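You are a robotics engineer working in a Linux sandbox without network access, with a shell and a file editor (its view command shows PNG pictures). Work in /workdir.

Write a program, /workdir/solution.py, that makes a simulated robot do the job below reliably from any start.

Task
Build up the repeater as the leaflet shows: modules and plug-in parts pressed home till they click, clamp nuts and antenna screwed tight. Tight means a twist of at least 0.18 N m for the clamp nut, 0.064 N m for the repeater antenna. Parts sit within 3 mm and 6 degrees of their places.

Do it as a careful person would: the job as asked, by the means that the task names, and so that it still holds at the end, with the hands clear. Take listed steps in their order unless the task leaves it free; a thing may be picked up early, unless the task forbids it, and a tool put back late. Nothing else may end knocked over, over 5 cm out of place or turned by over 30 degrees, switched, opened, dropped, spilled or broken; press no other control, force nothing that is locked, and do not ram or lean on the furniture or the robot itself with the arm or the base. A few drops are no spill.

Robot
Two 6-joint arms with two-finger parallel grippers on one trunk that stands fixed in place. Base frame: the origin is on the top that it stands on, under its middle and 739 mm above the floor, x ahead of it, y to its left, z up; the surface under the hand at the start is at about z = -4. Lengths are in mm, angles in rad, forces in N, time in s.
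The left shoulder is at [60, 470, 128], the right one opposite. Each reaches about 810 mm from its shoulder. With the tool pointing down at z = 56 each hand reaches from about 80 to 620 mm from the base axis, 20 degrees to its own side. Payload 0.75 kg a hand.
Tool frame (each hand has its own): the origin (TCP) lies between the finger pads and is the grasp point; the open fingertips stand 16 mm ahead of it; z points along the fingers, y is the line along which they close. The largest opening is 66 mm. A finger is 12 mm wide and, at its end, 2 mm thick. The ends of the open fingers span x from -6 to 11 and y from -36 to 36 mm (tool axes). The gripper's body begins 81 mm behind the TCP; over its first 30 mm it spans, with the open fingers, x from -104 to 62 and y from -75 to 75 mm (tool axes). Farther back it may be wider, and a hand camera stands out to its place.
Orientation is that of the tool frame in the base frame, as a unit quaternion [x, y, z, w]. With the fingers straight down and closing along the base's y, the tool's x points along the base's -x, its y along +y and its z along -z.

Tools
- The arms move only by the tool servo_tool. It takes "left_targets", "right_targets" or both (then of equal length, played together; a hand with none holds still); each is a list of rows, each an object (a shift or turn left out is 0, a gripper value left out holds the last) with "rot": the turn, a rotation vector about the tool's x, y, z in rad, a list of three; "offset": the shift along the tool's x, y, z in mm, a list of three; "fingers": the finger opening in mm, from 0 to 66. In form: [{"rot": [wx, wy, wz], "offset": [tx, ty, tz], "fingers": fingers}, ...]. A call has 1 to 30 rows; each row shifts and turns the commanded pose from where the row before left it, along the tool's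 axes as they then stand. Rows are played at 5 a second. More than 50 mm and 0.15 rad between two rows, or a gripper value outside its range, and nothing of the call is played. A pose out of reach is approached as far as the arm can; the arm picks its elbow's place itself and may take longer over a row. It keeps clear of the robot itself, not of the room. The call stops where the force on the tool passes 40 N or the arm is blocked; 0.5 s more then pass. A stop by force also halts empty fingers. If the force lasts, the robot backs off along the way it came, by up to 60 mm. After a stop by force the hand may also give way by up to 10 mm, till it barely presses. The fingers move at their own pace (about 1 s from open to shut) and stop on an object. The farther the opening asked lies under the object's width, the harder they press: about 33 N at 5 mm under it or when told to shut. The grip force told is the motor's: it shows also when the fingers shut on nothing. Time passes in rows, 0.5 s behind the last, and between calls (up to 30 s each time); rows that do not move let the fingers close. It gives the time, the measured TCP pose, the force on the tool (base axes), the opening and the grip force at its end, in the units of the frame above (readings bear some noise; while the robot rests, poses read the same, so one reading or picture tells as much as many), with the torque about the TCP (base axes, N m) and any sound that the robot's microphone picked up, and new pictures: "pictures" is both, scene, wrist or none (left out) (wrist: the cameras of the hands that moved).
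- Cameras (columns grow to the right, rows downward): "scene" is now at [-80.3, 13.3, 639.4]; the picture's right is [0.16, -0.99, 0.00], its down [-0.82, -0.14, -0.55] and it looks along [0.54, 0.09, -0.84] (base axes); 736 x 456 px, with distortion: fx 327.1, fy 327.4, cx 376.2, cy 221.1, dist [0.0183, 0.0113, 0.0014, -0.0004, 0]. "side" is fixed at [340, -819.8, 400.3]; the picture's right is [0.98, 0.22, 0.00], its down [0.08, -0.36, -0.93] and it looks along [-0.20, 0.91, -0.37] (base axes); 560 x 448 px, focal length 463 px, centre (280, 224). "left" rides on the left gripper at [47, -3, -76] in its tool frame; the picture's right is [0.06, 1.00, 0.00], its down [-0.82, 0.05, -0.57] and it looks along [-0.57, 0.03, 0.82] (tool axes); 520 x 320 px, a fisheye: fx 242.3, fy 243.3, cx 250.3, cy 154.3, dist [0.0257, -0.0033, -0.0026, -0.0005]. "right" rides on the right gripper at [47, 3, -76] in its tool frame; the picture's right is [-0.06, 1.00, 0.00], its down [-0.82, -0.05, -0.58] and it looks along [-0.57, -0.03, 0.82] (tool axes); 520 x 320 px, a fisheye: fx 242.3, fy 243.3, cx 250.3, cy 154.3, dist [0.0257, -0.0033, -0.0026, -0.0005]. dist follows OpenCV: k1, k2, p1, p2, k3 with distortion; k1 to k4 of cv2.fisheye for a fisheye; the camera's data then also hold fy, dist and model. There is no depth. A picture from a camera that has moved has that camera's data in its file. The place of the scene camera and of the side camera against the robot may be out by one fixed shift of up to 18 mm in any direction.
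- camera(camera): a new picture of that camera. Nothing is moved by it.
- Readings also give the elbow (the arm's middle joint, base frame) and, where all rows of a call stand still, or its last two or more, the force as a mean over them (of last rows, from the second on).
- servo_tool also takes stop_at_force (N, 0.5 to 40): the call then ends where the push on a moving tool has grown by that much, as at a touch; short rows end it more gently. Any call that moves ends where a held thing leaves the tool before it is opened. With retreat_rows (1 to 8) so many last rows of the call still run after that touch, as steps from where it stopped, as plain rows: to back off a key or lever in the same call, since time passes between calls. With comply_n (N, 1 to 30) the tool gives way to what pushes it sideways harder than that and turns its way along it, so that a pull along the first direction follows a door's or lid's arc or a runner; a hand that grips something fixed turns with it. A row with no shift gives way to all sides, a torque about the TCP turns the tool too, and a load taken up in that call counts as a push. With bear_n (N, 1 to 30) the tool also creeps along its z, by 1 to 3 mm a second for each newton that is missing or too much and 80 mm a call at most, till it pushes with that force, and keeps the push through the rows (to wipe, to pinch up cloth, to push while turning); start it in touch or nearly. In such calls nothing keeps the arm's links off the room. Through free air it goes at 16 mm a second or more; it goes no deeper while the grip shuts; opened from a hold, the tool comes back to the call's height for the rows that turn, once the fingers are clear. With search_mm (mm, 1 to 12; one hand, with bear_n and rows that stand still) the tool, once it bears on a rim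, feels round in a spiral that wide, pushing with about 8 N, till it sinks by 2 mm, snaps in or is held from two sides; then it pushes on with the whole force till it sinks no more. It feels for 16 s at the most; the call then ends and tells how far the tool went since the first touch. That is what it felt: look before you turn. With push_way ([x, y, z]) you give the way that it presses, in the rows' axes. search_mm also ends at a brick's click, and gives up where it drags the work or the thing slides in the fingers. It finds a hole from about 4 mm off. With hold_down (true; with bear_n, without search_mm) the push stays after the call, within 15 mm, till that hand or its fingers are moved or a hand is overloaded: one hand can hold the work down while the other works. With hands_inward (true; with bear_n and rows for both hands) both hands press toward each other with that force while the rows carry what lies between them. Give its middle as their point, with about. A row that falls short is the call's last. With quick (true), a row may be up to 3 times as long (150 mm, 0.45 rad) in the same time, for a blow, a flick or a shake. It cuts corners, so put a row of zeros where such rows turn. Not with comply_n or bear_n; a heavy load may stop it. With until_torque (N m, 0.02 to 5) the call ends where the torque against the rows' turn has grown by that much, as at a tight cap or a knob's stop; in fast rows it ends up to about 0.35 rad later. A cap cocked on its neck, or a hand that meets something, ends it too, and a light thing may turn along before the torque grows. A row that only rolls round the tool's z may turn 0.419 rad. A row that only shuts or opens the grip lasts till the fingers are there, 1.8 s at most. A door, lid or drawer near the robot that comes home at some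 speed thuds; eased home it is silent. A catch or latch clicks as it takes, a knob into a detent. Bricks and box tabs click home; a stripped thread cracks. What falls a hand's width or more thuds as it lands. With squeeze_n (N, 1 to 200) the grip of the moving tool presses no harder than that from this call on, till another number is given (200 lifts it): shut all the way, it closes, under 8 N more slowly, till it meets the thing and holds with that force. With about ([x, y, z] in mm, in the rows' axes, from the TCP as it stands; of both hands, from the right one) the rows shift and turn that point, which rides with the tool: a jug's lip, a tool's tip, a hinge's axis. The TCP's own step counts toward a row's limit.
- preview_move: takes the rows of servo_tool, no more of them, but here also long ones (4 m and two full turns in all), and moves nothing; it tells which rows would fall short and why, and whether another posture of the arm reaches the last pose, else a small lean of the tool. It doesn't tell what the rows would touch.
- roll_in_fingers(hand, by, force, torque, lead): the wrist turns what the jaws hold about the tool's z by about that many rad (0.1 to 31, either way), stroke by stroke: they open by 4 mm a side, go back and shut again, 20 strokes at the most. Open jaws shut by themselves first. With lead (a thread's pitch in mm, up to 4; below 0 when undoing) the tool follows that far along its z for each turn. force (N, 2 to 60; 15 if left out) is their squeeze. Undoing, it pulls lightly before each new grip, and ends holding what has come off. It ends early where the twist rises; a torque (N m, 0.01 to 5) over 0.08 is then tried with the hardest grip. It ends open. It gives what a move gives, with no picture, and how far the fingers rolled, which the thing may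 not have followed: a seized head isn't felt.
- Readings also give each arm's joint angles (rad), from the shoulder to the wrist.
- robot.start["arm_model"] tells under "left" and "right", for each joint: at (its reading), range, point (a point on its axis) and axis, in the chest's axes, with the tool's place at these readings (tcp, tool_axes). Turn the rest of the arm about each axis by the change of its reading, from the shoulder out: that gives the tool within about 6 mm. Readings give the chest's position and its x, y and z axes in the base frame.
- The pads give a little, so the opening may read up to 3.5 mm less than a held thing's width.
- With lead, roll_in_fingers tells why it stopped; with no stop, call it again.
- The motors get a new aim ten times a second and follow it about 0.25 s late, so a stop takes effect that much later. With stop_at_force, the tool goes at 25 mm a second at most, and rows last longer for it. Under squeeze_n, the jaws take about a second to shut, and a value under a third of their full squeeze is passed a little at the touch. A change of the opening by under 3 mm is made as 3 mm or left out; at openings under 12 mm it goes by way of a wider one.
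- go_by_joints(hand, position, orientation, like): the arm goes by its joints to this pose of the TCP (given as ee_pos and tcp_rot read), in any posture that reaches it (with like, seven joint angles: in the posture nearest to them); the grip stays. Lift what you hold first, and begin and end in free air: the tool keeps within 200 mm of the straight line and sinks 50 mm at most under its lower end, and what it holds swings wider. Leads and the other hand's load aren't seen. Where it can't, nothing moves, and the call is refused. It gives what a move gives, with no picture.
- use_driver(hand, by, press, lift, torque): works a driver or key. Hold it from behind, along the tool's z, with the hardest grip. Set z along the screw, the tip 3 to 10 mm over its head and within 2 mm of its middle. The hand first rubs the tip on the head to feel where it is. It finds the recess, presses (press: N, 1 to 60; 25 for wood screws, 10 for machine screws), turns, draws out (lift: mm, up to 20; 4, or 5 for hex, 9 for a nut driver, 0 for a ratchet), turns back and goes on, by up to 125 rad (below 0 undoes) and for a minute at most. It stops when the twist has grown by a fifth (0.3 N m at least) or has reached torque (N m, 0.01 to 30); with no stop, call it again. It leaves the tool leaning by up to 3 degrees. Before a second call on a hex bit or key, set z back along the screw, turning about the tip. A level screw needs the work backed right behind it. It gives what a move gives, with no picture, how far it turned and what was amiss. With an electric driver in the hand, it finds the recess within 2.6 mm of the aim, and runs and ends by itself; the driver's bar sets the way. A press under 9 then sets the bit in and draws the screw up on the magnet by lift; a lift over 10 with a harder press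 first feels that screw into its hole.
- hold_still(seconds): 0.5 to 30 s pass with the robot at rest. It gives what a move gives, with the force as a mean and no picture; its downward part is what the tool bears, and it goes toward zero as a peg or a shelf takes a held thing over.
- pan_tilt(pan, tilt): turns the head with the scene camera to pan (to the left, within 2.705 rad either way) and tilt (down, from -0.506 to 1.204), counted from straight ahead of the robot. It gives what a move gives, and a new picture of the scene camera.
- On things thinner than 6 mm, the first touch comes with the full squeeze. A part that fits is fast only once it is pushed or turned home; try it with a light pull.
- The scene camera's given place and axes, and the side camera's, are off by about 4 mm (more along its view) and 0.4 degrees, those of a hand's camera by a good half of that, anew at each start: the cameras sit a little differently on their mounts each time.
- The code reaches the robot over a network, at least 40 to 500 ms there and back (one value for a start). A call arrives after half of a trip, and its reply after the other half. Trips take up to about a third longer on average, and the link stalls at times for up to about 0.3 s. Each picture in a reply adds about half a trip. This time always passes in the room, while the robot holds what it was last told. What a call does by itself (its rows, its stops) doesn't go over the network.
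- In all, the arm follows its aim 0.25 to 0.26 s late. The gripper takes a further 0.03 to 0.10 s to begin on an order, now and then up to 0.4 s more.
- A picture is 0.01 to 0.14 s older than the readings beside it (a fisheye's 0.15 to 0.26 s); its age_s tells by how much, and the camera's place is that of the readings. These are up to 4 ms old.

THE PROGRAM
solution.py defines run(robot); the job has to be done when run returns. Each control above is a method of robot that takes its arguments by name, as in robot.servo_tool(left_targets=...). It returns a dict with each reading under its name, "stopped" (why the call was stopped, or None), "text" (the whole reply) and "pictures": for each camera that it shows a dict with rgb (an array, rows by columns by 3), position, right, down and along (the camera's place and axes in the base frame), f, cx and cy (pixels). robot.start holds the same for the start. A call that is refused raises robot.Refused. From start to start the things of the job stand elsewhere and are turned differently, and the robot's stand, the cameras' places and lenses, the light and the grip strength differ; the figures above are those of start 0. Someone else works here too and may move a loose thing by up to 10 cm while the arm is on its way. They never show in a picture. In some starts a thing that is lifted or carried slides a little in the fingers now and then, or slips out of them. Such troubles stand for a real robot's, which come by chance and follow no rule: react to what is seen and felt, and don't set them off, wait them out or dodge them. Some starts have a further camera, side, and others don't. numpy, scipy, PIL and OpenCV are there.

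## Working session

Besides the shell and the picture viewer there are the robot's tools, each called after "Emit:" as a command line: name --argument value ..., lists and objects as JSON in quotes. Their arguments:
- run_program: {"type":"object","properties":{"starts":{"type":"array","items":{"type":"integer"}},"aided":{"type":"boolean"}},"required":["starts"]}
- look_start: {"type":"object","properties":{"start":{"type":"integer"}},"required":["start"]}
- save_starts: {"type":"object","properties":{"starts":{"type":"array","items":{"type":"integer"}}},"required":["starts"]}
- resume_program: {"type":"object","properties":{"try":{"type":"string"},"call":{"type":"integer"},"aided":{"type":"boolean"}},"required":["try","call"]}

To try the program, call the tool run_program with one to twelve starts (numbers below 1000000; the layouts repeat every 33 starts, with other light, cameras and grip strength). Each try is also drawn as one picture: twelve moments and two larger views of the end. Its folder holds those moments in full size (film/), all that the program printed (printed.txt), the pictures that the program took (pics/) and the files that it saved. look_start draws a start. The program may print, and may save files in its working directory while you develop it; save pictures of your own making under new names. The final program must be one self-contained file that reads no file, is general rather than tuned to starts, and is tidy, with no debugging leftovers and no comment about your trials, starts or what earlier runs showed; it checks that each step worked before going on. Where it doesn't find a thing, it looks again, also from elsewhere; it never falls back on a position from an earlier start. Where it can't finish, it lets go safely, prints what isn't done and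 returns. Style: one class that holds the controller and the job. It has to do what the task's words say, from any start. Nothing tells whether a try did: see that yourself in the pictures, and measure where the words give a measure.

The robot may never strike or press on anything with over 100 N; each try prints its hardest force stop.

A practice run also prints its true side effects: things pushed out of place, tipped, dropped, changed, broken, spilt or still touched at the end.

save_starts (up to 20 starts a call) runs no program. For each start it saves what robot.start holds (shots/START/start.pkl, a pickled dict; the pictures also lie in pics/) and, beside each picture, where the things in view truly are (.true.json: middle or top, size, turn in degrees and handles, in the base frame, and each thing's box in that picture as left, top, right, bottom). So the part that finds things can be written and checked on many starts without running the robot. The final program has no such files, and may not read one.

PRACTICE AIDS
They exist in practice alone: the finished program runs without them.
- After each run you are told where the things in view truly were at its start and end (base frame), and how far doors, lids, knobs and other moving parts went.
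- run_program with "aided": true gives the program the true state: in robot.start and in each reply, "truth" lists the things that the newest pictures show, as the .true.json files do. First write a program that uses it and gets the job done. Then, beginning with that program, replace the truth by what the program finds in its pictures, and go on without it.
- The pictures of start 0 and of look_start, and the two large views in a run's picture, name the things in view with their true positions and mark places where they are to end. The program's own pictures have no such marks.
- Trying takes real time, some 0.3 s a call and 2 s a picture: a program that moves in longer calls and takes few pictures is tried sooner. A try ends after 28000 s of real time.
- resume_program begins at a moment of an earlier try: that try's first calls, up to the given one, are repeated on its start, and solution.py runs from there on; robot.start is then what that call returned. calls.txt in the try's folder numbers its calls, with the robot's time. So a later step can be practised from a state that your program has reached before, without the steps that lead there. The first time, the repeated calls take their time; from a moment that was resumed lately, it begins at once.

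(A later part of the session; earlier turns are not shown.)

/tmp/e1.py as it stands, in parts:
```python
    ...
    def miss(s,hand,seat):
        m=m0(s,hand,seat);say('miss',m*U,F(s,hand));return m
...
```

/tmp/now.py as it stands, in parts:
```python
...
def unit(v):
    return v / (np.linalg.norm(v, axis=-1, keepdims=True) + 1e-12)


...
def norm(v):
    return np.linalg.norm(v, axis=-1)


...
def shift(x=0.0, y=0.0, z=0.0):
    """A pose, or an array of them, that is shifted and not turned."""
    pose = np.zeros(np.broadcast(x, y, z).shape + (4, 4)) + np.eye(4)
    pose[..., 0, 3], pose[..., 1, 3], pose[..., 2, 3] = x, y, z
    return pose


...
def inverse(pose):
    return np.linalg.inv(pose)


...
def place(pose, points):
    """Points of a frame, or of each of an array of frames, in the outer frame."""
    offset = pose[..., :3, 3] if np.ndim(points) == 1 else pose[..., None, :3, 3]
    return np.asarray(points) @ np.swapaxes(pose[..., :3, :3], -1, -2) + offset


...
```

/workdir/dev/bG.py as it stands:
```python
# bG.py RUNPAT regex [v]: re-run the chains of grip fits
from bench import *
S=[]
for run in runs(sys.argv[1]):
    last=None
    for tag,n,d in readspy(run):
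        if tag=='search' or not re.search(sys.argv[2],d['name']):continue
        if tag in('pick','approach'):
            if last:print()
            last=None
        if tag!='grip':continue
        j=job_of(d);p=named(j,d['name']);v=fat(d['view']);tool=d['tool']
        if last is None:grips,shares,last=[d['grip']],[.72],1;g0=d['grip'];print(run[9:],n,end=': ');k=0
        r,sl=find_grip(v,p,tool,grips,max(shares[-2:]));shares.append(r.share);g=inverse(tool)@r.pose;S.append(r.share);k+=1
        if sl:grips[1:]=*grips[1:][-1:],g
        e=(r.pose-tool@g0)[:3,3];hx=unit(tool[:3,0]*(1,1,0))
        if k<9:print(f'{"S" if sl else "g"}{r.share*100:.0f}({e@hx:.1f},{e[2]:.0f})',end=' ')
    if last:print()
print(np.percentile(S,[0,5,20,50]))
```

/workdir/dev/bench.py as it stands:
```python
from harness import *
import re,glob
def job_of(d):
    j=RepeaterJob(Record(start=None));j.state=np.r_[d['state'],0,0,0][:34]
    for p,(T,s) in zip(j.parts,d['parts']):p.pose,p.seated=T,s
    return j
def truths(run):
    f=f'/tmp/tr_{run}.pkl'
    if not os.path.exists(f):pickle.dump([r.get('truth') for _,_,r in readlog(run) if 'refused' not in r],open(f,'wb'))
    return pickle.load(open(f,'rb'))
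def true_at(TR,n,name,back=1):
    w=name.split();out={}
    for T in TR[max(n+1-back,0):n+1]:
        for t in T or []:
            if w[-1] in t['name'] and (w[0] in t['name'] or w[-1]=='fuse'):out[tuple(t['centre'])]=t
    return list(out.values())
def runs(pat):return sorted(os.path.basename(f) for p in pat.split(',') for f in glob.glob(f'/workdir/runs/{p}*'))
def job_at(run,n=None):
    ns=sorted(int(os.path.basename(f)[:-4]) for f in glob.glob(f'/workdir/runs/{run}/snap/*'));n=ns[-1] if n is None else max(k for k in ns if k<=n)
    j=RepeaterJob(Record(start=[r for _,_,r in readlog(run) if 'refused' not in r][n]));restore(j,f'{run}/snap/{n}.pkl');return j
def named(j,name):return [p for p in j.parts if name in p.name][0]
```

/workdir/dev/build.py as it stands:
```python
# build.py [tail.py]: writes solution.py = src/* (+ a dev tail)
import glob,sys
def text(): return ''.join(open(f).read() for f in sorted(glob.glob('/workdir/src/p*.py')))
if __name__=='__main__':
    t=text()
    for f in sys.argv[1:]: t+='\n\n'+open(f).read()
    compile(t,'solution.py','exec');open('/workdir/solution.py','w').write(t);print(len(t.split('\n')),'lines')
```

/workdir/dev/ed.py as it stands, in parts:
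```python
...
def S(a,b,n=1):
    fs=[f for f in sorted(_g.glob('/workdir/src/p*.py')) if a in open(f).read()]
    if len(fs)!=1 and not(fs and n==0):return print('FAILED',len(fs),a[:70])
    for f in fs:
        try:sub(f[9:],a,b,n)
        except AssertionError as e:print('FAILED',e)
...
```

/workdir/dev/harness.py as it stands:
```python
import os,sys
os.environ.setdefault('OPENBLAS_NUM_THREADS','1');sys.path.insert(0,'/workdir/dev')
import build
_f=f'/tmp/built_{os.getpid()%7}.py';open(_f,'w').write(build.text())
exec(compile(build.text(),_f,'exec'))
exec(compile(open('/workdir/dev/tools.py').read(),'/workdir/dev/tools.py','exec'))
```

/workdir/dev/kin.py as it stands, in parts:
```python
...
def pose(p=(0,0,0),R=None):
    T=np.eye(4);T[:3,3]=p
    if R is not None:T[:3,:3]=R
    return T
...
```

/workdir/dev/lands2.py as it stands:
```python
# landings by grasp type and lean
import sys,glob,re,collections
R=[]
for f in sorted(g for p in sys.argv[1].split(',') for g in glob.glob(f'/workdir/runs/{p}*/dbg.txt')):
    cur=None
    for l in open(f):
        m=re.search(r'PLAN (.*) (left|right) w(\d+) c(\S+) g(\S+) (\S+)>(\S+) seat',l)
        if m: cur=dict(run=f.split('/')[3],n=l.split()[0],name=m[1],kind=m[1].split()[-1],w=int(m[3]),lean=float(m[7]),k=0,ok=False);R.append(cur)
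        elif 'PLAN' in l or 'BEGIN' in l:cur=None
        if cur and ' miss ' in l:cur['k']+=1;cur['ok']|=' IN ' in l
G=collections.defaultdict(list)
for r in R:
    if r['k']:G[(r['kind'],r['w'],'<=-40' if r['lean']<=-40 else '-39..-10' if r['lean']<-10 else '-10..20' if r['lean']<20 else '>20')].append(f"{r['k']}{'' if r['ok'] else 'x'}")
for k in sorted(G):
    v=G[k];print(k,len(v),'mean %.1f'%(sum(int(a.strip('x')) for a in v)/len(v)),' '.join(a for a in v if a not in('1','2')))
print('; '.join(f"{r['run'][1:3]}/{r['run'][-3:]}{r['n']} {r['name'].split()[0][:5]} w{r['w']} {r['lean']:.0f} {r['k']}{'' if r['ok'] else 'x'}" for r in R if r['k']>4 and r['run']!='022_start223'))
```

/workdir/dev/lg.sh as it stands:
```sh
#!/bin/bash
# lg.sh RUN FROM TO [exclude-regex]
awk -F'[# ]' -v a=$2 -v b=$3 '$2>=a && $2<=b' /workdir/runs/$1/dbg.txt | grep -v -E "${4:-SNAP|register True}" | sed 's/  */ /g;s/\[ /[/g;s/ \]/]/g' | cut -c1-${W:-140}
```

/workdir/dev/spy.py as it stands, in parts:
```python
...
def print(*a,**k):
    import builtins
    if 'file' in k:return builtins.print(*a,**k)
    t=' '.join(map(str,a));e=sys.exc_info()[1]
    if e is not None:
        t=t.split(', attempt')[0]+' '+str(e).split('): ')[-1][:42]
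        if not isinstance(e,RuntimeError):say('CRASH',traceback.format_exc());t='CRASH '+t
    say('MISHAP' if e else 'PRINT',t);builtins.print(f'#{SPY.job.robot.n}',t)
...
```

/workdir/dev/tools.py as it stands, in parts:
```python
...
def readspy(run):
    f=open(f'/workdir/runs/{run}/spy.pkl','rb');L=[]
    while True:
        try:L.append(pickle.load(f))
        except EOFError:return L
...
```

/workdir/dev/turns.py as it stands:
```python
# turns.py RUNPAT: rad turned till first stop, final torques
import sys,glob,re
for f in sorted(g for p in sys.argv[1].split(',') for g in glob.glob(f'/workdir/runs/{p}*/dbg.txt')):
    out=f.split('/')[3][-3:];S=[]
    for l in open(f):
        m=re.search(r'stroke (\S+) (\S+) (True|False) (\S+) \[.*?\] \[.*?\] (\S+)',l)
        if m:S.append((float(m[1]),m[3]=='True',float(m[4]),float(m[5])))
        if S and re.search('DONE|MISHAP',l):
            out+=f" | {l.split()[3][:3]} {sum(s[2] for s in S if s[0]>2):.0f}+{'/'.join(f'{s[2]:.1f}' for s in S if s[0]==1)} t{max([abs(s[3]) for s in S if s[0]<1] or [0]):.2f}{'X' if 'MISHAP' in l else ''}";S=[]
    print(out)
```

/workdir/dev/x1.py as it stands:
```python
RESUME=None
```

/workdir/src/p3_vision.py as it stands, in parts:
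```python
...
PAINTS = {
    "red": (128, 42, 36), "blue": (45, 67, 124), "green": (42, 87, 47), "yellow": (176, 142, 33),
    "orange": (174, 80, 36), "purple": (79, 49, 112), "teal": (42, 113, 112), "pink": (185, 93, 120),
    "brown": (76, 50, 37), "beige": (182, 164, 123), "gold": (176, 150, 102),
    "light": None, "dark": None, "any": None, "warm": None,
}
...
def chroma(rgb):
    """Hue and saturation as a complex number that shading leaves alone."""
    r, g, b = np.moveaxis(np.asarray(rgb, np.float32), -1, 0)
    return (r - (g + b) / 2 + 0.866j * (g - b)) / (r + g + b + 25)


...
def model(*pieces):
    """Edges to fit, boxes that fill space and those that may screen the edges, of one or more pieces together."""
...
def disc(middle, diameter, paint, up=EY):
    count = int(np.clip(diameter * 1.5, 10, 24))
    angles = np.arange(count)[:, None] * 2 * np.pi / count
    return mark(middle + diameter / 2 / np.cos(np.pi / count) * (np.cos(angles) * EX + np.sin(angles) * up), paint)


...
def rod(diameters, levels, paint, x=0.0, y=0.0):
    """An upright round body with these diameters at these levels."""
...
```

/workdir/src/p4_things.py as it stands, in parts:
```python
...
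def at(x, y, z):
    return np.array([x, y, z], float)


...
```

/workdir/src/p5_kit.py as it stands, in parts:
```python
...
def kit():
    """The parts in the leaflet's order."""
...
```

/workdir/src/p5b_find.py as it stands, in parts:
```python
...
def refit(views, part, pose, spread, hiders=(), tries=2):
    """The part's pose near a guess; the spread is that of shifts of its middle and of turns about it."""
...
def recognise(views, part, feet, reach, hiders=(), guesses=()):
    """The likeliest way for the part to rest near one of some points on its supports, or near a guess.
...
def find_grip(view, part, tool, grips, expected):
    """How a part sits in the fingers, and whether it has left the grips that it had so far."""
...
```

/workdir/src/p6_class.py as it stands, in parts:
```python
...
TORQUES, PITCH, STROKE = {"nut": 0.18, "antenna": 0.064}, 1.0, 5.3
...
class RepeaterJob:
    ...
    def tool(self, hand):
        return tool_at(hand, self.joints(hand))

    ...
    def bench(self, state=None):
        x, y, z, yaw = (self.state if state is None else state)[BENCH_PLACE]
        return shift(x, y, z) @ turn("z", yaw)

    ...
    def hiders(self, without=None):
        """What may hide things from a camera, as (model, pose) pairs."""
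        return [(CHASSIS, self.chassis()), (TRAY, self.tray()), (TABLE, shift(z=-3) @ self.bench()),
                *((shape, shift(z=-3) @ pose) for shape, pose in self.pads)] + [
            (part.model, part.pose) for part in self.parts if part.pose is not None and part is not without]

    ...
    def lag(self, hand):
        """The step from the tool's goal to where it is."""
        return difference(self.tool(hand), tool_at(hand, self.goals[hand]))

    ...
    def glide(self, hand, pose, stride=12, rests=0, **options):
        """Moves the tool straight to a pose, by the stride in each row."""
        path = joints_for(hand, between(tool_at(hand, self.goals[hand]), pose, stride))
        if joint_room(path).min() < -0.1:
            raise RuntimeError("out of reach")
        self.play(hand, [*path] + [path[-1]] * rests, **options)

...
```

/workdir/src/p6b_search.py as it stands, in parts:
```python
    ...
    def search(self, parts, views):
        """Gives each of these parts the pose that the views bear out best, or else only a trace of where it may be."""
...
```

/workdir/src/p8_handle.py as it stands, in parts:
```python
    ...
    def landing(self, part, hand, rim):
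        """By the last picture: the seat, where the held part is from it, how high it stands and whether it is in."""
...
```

View /workdir/v/a.png

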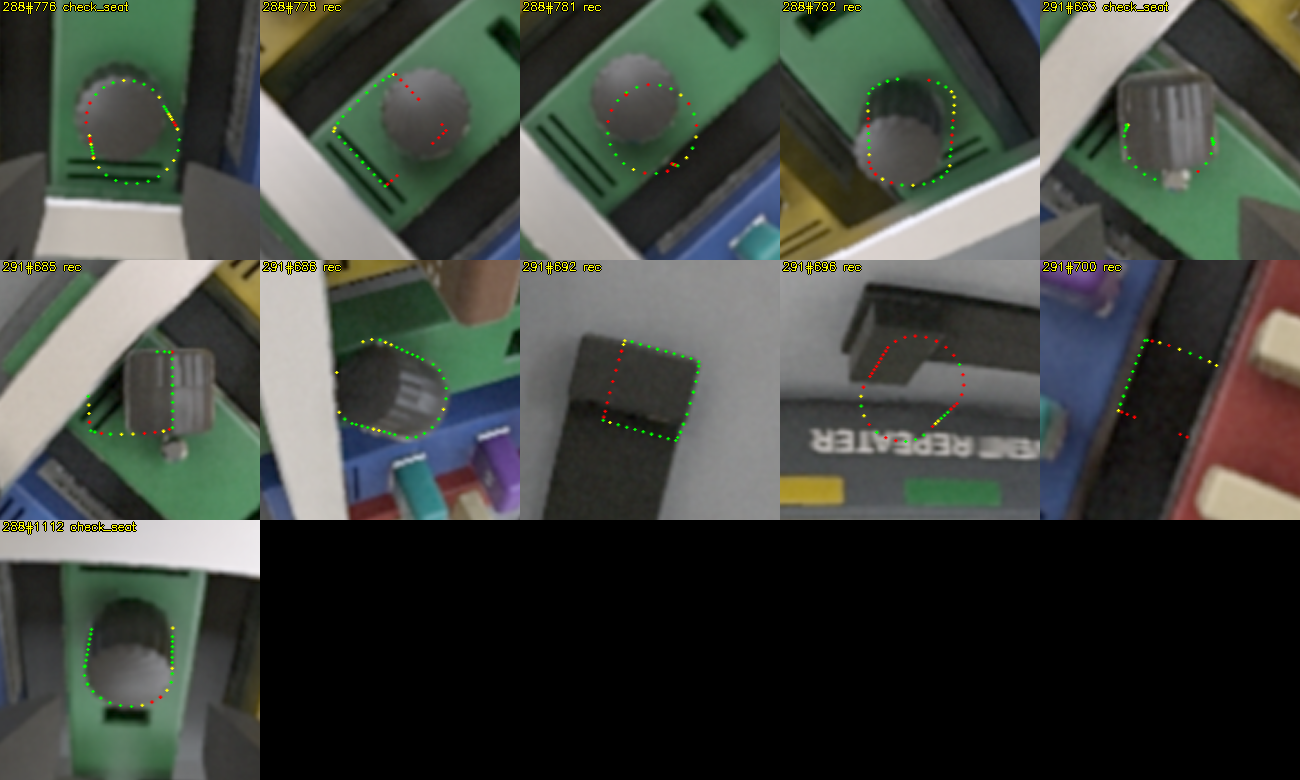

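```bash
cd /workdir && cat > dev/knobs.py <<'EOF'
import sys,glob,re
for f in sorted(g for p in sys.argv[1].split(',') for g in glob.glob(f'/workdir/runs/{p}*/dbg.txt')):
    cur=None;out=''
    for l in open(f):
        l=re.sub(r' +',' ',l).replace('[ ','[').replace(' ]',']')
        if 'BEGIN' in l:cur='knob' in l
        if not cur:continue
        if 'PLAN' in l and 'seat' in l: out+='\n'+f.split('/')[3][-3:]+l.split()[0]+' '+l.split()[-6][0]+l.split()[-2]
        m=re.search(r'first touch: \[(\S+), (\S+), (\S+)\]',l)
        if m:out+=f' |{"sank" if "sank" in l else "none" if "None" in l else l.split("): ")[1][:14]} {m[1]},{m[2]},{m[3]}'
        m=re.search(r'miss \[(\S+ \S+ \S+) .*?\] \[\S+ \S+ (\S+)\] (\w+)',l)
        if m:out+=f' ({m[1]}{"!" if m[3]=="IN" else ""})'
        if re.search(' (push|press) ',l):out+=' '+l.split()[2][:2]+l.split()[-1].split('.')[0]
        if 'snap' in l:out+=' SNAP'
        if 'MISHAP' in l: out+=' MISHAP'
    print(out,end='')
print()
EOF
python dev/knobs.py 028,029,030 | cut -c1-260
```

```text
231#666 l-0>0 |sank 0.4,-1.6,-8.8 (0.1 1.3 0.1!) pu15 pu17 SNAP pu22
233#701 r8>7 |sank -0.4,-0.7,-8.8 (-0.6 -0.2 -0.2!) pu5 pu15 pu17 (-0.7 -0.5 -0.7!) MISHAP pr6 pr10 pr15 SNAP pr28
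235#761 r-23>-22 |sank 2.4,3.0,-9.5 (-2.6 4. -2.4!) pu3 pu8 pu10 (-2.3 3.9 -2.8!) pr6 pr11 pr19 SNAP pr33
244#694 l-15>-15 |sank -1.4,0.6,-6.8 (0.3 -0.3 2.2!) pu11 pu16 pu20 (-0.2 0.1 2.3!) pr9 pr4 pr12 SNAP pr19
245#703 r-22>-22 |sank -1.1,-3.1,-6.0 (-0.3 0.1 4.3!) pu8 pu11 pu22 (-0.5 0.3 3.9!) pr7 pr12 SNAP pr21
246#614 r-7>-7 |sank -0.1,-0.5,-8.4 (-0.5 0.6 1.1!) pu11 SNAP pu17
247#823 r15>15 |sank -1.7,0.3,-9.1 (-0.3 0. 0.5!) pu15 SNAP pu20
256#693 r-22>-22 |sank 3.2,0.8,-10.1 (-1.9 3.1 -2.4!) pu1 pu4 pu8 (-2. 2.8 -2.3!) pr9 pr11 pr14 SNAP pr20
249#842 r-22>-22 |none -0.1,-0.4,-0.2 (-0.9 0.5 1.3!) SNAP pu13
250#627 l-22>-22 |sank -0.1,-0.4,-7.9 (0.1 -1.7 0.4!) pu14 pu17 SNAP pu22
251#696 l-15>-15 |sank 0.0,0.0,-7.1 (-0. 1.4 -0.1!) pu10 pu10 pu14 pu20 (-0.3 1. -0.4!) pr12 pr16 SNAP pr16
252#741 r0>0 |none -0.4,-1.2,-0.2 (-0.7 0.9 0.!) pu13 SNAP pu18
253#834 r-7>-7 |none -0.7,-1.0,-0.2 (-0.3 0.6 0.5!) pu11 pu18 pu18 SNAP pu21
254#641 r-22>-22 |sank 2.5,1.0,-9.5 (-2.6 3.6 -1.2!) pu9 pu14 SNAP pu17
281#657 r-15>-15 |sank 0.4,1.9,-8.8 (-1.3 0.7 0.9!) pu10 pu17 pu14 pu17 (-0.8 0.5 0.6!) pr-0 pr7 pr13 SNAP pr15
289#616 r-22>-22 |sank 3.5,1.3,-9.7 (-1.8 3.3 -1.1!) pu8 pu12 pu15 pu14 (-1.5 2.4 -1.7!) pr-3 pr3 pr6 pr18 SNAP pr20
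283#633 l-22>-22 |sank -0.4,-0.4,-8.2 (-0.7 -0.5 0.4!) pu11 pu17 SNAP pu21
284#659 l-15>-15 |none -0.4,-0.1,-0.2 (0.2 1.3 -0.6!) pu10 pu11 pu12 SNAP pu13
288#728 r45>45 |sank -0.2,-0.3,-2.9 (-1.6 1.1 3.8!) pu16 pu28 MISHAP
288#753 l-0>0 |sank 2.6,-0.3,-9.4 (-0.6 1.2 -1.4!) pu3 pu7 pu7 pu11 (-0.9 1. -1.6!) MISHAP MISHAP MISHAP MISHAP
288#1095 l-22>-22 |sank -0.4,0.4,-8.3 (0.1 -0.2 1.!) pu12 SNAP pu17
290#673 l-1>0 |sank 0.1,0.1,-7.8 (0.1 1.4 -0.5!) pu5 pu8 pu13 pu15 (-0.4 1.5 -0.4!) pr10 pr14 pr22 SNAP pr27
291#657 r-0>0 |none 1.4,-0.2,-2.8 (1.3 3.5 5.5!) pu11 pu19 pu13 (5.4 5. -4.9) |none -2.0,-0.3,-2.1 (1.8 3.3 -10.8!) (2.4 2.7 -5.!) MISHAP
291#747 r-45>45 |sank -0.1,-0.9,-8.0 (0.3 1.8 0.5!) pu12 SNAP pu18
293#657 l-15>-15 |sank -0.4,0.0,-8.2 (0.1 0.1 2.!) SNAP pu18
294#639 r-23>-22 |sank -1.8,1.6,-9.9 (-2. 2.8 -0.5!) pu15 pu14 pu20 pu24 (-1.5 1.6 0.3!) pr6 pr12 pr16 SNAP pr22
295#654 l0>0 |sank 2.4,-0.2,-9.2 (-0. 1.4 -1.!) pu1 pu6 pu7 pu11 SNAP (-0.2 1.5 -2.2!)
296#681 r-15>-15 |none -0.5,-0.2,0.0 (-0.1 0.7 0.!) pu5 pu13 pu12 pu16 (-0.2 1.1 -0.2!) pr6 pr16 SNAP pr26
```

```bash
cd /workdir/dev && cat > bD.py <<'EOF'
# bD.py RUNPAT regex: replay single fits; percentiles of share by part and tag
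from bench import *
import collections
G=collections.defaultdict(list)
for run in runs(sys.argv[1]):
    cnt=collections.Counter()
    for tag,n,d in readspy(run):
        if tag=='search' or not re.search(sys.argv[2],d['name']):continue
        cnt[tag,d['name']]+=1
        if cnt[tag,d['name']]>(1 if tag=='rec' else 3):continue
        j=job_of(d);p=named(j,d['name']);v=fat(d['view'])
        if tag=='grip':r,sl=find_grip(v,p,d['tool'],[d['grip']],d['expected'])
        elif tag=='rec':r=recognise([v],p,d['feet'],d['reach'],j.hiders(p),d['guesses']);r.share=r.belief
        else:r=refit([v],p,d['pose'],d['spread'],j.hiders(p),3)
        G[p.name.split()[-1],tag].append((r.share,norm((r.pose-d['out'])[:3,3]),run[-3:],n))
for k in sorted(G):
    a=np.array([x[:2] for x in G[k]]);print(k,len(a),np.percentile(a[:,0],[0,10,50]).round(2),'moved',np.percentile(a[:,1],[50,90,100]).round(1),min(G[k])[2:])
EOF
python bD.py 030 'knob|black|antenna' > /tmp/a0.txt; python - <<'EOF'
from ed import *
S('''    if PAINTS[paint] is None:
        return np.log(rgb.mean(-1) + 12) * (-3 if paint == "dark" else 3)
''','''    if PAINTS[paint] is None:
        light = 3 * np.log(rgb.mean(-1) + 12)
        return -light - 6 * np.clip(abs(chroma(rgb)) - 0.05, 0, 0.25) if paint == "dark" else light
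''')
EOF
python bD.py 030 'knob|black|antenna' > /tmp/a1.txt;  paste -d' ' <(cut -d'm' -f1 /tmp/a0.txt) <(cut -d')' -f2- /tmp/a1.txt)
```

```text
('antenna', 'approach') 13 [0.71 0.75 0.81]   13 [0.71 0.75 0.81] moved [0.  0.1 0.1] ('295', 701)
('antenna', 'check_seat') 18 [0.64 0.69 0.79]   18 [0.6  0.7  0.77] moved [0.3 1.2 3.7] ('293', 715)
('antenna', 'grip') 27 [0.74 0.81 0.86]   27 [0.74 0.77 0.85] moved [0.1 0.2 0.4] ('290', 735)
('antenna', 'rec') 9 [0.77 0.78 0.79]   9 [0.77 0.78 0.79] moved [0.1 7.8 8.5] ('291', 784)
('knob', 'approach') 14 [0.58 0.79 0.91]   14 [0.6  0.75 0.91] moved [0.1 0.2 9.4] ('288', 810)
('knob', 'check_seat') 11 [0.35 0.47 0.6 ]   11 [0.56 0.63 0.8 ] moved [2.  5.2 7. ] ('291', 764)
('knob', 'grip') 27 [0.61 0.66 0.73]   27 [0.66 0.68 0.73] moved [0.1 0.3 1.5] ('293', 667)
('knob', 'rec') 9 [0.   0.47 0.83]   9 [0.   0.47 0.83] moved [0.  1.2 2.8] ('296', 677)
('link', 'approach') 12 [0.76 0.77 0.84]   12 [0.76 0.77 0.85] moved [0.1 0.2 0.3] ('288', 460)
('link', 'check_seat') 9 [0.76 0.77 0.8 ]   9 [0.76 0.77 0.81] moved [0.  0.2 0.3] ('293', 466)
('link', 'grip') 27 [0.55 0.67 0.76]   27 [0.57 0.67 0.77] moved [0.  0.2 0.7] ('293', 450)
('link', 'rec') 9 [0.76 0.76 0.84]   9 [0.75 0.76 0.84] moved [0.  0.1 0.2] ('283', 421)
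```

```bash
cd /workdir/dev && cat > t69.py <<'EOF'
# t69.py RUN a b: replay inspects
from bench import *
run=sys.argv[1];a,b=map(int,sys.argv[2:4]);V=[]
for tag,n,d in readspy(run):
    if tag=='rec' and a<=n<=b:
        j=job_of(d);p=named(j,d['name']);V.append(fat(d['view']));r=recognise(V[-d['looks']:],p,d['feet'],d['reach'],j.hiders(p),d['guesses'])
        print(n,p.name,round(r.belief,2),r.sure,place(inverse(j.bench())@r.pose,p.middle).round(),r.pose[2,:3].round(1))
EOF
python t69.py 030_start288 778 782; python t69.py 030_start291 685 700; W=120 ./lg.sh 030_start288 1195 1240 "SNAP|register|host|neighbour|miss|fingers" ; python cr.py 6 220 90+ "030_start288:antenna:1152:1153:grip" "030_start288:antenna:1199:1210:grip"
```

```text
778 squelch knob 0.55 True [26. 14. 82.] [ 0. -0.  1.]
781 squelch knob 0.64 True [25. 15. 82.] [ 0. -0.  1.]
782 squelch knob 0.66 True [26. 15. 82.] [ 0. -0.  1.]
685 squelch knob 0.52 False [28. 31. 81.] [-0. -1. -0.]
686 squelch knob 0.68 True [34. 24. 81.] [-0.  1.  0.]
692 squelch knob 0.33 False [  52. -129.   21.] [-0. -1.  0.]
696 squelch knob 0.56 False [  56. -130.   10.] [-0. -1. -0.]
700 squelch knob 0.42 False [-54.  -3.  49.] [-0. -1.  0.]
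#1199 3814 grip 0.70/66 [-0.1 1.9 -1.3 -1.1 -1.7 0.]
#1204 3821 SLID 0.74/64 [0.2 0.6 -13.8 -2.6 -1.8 0.]
#1209 3829 grip 0.71/65 [-0. -0.2 0. -0.2 0.1 -0.]
#1214 3838 grip 0.74/64 [-0.2 -0.1 -0.4 -0.3 0.3 0.]
#1219 3846 grip 0.73/65 [-0.1 0.1 0.1 -0.2 0.2 -0.]
#1221 3848 MISHAP antenna it does not go in
#1223 3850 CALL lay_down
#1224 3856 grip 0.76/66 [-0.3 1.2 11.6 0.5 1.4 0.]
#1233 3885 inspect antenna left 0.97 False [178. -203. 8.] [0. -1. -0.] [0.97]
#1235 3893 inspect antenna left 0.97 True [178. -202. 8.] [-0. -1. -0.] [0.97, 0.94]
#1235 3893 PLAN antenna left w12 c2.2 g1.2 -31>60 seat
#1237 3903 approach 0.83/62 [60.5 -196.4 -41.5 5. -126.6 -123.3]
3
```

View /workdir/v/a.png

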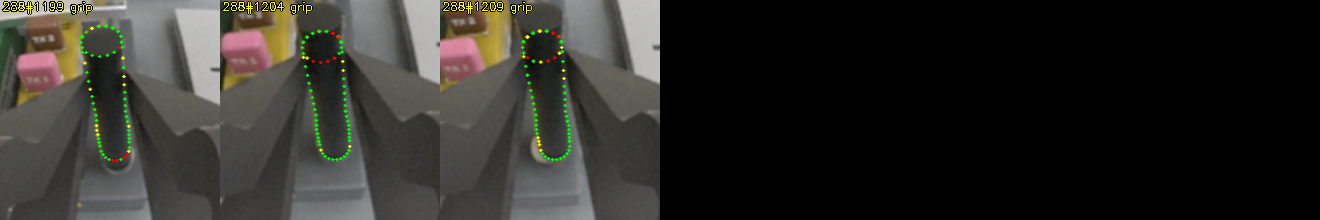

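```bash
cd /workdir/dev && cat > e3.py <<'EOF'
from ed import *
S('''    shape = model(rod((15.8, 15, 12.5, 11.7), (0, 24, 38, 84), "dark"), disc(at(0, 0, 84), 11.5, "any"))
''','''    body = rod((15.8, 15, 12.5, 11.7), (0, 24, 38, 84), "dark")
    body.edges = body.edges[body.edges[:, 8] < 0.5]
    shape = model(body, disc(at(0, 0, 84), 11.5, "any"))
''')
S('''        if part.kind in TORQUES:
            entered = norm(miss[:2]) < 2.6 and -3 < miss[2] - part.proud < 1.8
        else:
            entered = height < max(rim - 3.2, part.proud + 2.3) and norm(miss[:2]) < 5
''','''        off = norm(miss[:2])
        if part.kind in TORQUES:
            entered = off < 2.6 and -3 < miss[2] - part.proud < (1.8 if part.kind == "nut" else 5.5 - 1.5 * off)
        else:
            entered = off < 5 and height < (rim - 6.7 if part.kind == "knob" else max(rim - 3.2, part.proud + 2.3))
''')
S('''            seat, rim = landing.seat, np.clip(landing.height, rim, part.depth + (0 if part.kind == "module" else 3))
''','''            seat, rim = landing.seat, min(max(landing.height, rim + 0.2), part.depth + (0 if part.kind == "module" else 3))
''')
S('shift(z=-landing.miss[2]) @ self.tool(hand), 13, 31)','shift(z=-max(landing.miss[2], 2)) @ self.tool(hand), 13, 31)')
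S('"antenna": (8, 4)','"antenna": (7, 2)')
EOF
python e3.py; sed -i 's/if k<9:/if k<int(os.environ.get("K",9)):/' bG.py; K=18 python bG.py 030_start288,029_start251,030_start296 antenna | sed 's/([^,]*,/(/g' | cut -c1-170
```

```text
251 761: g79(1) g76(1) g81(1) g76(1) g82(1) g78(1) g75(1) g79(1) g80(1) g81(1) g80(1) g77(1) g82(1) g81(0) g81(1) g83(1) g82(1) 
251 847: g68(1) S70(-14) g74(-16) g71(-15) 
288 905: g94(-1) g95(0) 
288 1149: g82(0) S71(4) S70(4) g68(4) g75(3) g71(3) S66(4) g70(1) g67(1) g65(1) g70(0) g75(0) g71(0) g67(0) g69(1) g69(0) g65(0) 
288 1241: g75(0) g76(1) g70(1) g70(1) g77(1) 
296 743: g83(0) g91(0) g91(0) S72(1) S66(1) S79(2) g81(1) g74(1) g78(1) g73(1) S74(-0) g77(0) g79(0) S71(-0) g79(0) S71(-0) S86(1) 
296 830: g74(0) g85(3) g86(3) S81(2) g89(4) S87(4) g83(4) g79(4) g79(4) S78(5) g75(5) g73(5) S77(4) g78(5) g77(4) S62(5) S75(5) 
296 917: g82(0) g85(2) S88(3) g81(3) S79(3) g87(3) g80(4) g83(3) g79(4) g83(4) S77(4) g81(4) g82(4) g77(4) S79(4) g85(4) g80(4) 
296 1008: g85(1) g85(1) g78(2) g83(2) g80(1) g76(2) g81(1) g78(2) g80(2) g81(2) g80(1) g78(2) g76(1) 
[0.62 0.67 0.72 0.79]
```

```bash
cd /workdir/dev && cat > t70.py <<'EOF'
from bench import *
for run in runs(sys.argv[1]):
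    for tag,n,d in readspy(run):
        if tag!='grip':continue
        p=[q for q in KIT if q.name==d['name']][0] if 'KIT' in globals() else None
        if p is None:KIT=kit();p=[q for q in KIT if q.name==d['name']][0]
        a,b=place(d['tool']@d['grip'],p.middle),place(d['out'],p.middle);s=unit(a-d['view']['pose'][:3,3]);al=(b-a)@s;ac=norm(np.cross(b-a,s))
        if abs(al)>5 and ac<.45*abs(al):print(run[-3:],n,p.name.split()[-1],f'{al:.0f}/{ac:.1f} slant {np.degrees(np.arccos(-s[2])):.0f} hor {norm((b-a)[:2]):.1f}',end=' | ')
EOF
python t70.py 029,030
```

```text
249 344 module 5/1.0 slant 72 hor 5.1 | 250 474 fuse 6/0.2 slant 20 hor 2.0 | 251 849 antenna 17/5.4 slant 30 hor 3.7 | 252 70 module 6/0.6 slant 22 hor 1.9 | 254 653 knob -8/1.1 slant 49 hor 5.2 | 288 1204 antenna 13/5.6 slant 29 hor 1.2 | 291 673 knob -6/0.5 slant 22 hor 2.4 | 291 679 knob -18/1.8 slant 24 hor 8.8 | 291 680 knob -10/2.1 slant 23 hor 2.5 | 294 650 knob -5/1.7 slant 48 hor 2.7 | 294 655 knob -7/2.8 slant 49 hor 3.3 | 
```

```bash
cd /workdir/dev && cat > e4.py <<'EOF'
from ed import *
S('''            self.glide(hand, landing.seat @ shift(*landing.miss[:2], part.proud) @ inverse(self.grip), 1.5, 2,
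                       push=6 if part.kind == "module" else 2)
            if self.lag(hand)[2] > 7:
                raise RuntimeError("it does not go in")
''','''            self.sink(part, hand, landing.seat @ shift(*landing.miss[:2], part.proud) @ inverse(self.grip))
''')
S('''    def feel(self, hand):''','''    def sink(self, part, hand, pose):
        """Lowers a part that has entered its seat till it rests there, as it should at this tool pose."""
        # The ends of the dark antenna are hard to see, so it is felt whether it stands on something.
        probe = 7 * (part.kind == "antenna")
        self.glide(hand, shift(z=-probe) @ pose, 1.5, 2, push=6 if part.kind == "module" else 2)
        height = (self.tool(hand) - pose)[2, 3]
        if height > 7 or (probe and height < -probe / 2):
            raise RuntimeError("it does not come to rest in its seat")

    def feel(self, hand):''')
S('(0.015 if part.kind == "bar" else 0.004) * norm(step[:3]) + (1.2 if part.kind == "knob" else 0.4) * norm(step[3:])',
  '({"bar": 0.015, "antenna": 0.008}.get(part.kind, 0.004) * norm(step[:3])\n                + (1.2 if part.kind == "knob" else 0.4) * norm(step[3:]))')
EOF
python e4.py;  K=8 python bG.py 030_start288,029_start251 antenna | sed 's/([^,]*,/(/g' | cut -c1-170; grep -h -A0 "SLID" ../runs/0{20,22,28,29,30}*/dbg.txt | wc -l; for r in ../runs/0{20,22,28,29,30}*; do awk '/BEGIN antenna/{f=1} f' $r/dbg.txt | grep SLID | sed 's/[][]/ /g' | awk -v r=${r: -12} '$7<-3.5{print r,$1,$4,$5,$6,$7}'; done | head; W=150 ./lg.sh 030_start293 186 200 "SNAP|register True|host|neighbour"; W=150 ./lg.sh 030_start294 290 308 "SNAP|register True|host|neighbour"
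```

```text
251 761: g79(1) g76(1) g81(1) g76(1) g82(1) g78(1) g75(1) 
251 847: g68(1) S66(-1) g65(-1) g62(-1) 
288 905: g94(-1) g95(0) 
288 1149: g82(0) S71(4) S70(4) g68(4) g75(3) g71(3) S66(4) 
288 1241: g75(0) g76(1) g70(1) g70(1) g77(1) 
[0.62 0.65 0.68 0.75]
1432
020_start136 #990 0.33/50 -6. -10.6 -5.3
029_start251 #849 0.83/46 -0.5 3.7 -17.3
030_start288 #1204 0.74/64 0.2 0.6 -13.8
#186 529 inspect left clamp nut right 0.96 True [457. -15. 8.] [0. 0. 1.] [0.95, 0.94]
#186 529 PLAN left clamp nut right w25 c4.0 g0.0 -0>0 [60. -220. 7.]
#187 533 approach 0.84/44 [572.8 -61.7 -81.3 0.1 -0.2 89.5]
#190 538 fingers 0 -> 24.1 off [-0.3 -0. 0.1] moved [-0.4 -0.4 -0.9] 32.9
#191 540 servo_tool: stopped in row 5 (right hand): the held thing left the tool; | stopped in row 5 (right hand): the held thing left the tool; the c
#191 540 MISHAP left clamp nut the held thing left the tool; the commande
#194 544 inspect left clamp nut right 0.96 False [453. -15. 9.] [0. -0. 1.] [0.96]
#195 548 inspect left clamp nut right 0.96 True [453. -16. 9.] [0. -0. 1.] [0.96, 0.93]
#195 548 PLAN left clamp nut right w25 c4.4 g0.0 -23>-22 [240. -260. 7.]
#197 557 approach 0.97/40 [567.4 -63.4 -80.4 -0.3 -0.6 88.1]
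#200 563 fingers 0 -> 24.3 off [-0.3 0.6 -0.7] moved [0. -0.3 -0.4] 33.0
#290 774 fingers 30 -> 29.4 off [-0.2 -0.1 2.9] moved [0.3 0.3 1.] 0.0
#291 777 check_seat 0.93/39 [-0.7 -1.2 8.2 -1.1 1.9 -0.5]
#294 789 settle [0.6 0.2 5.9] [0.1 0.7 3.5]
#298 800 MISHAP right clamp nut the fingers are blocked
#300 802 fingers 42 -> 41.5 off [0. 0. 0.] moved [-0. -0. -0.] 0.0
#302 808 inspect right clamp nut right 0.92 False [116. 46. 96.] [0. 0. 1.] [0.92]
```

```bash
cd /workdir && python dev/build.py dev/spy.py dev/x1.py; python dev/lint.py | grep -v "unused local"
```

```text
2238 lines
unused top run
longest line 133
```

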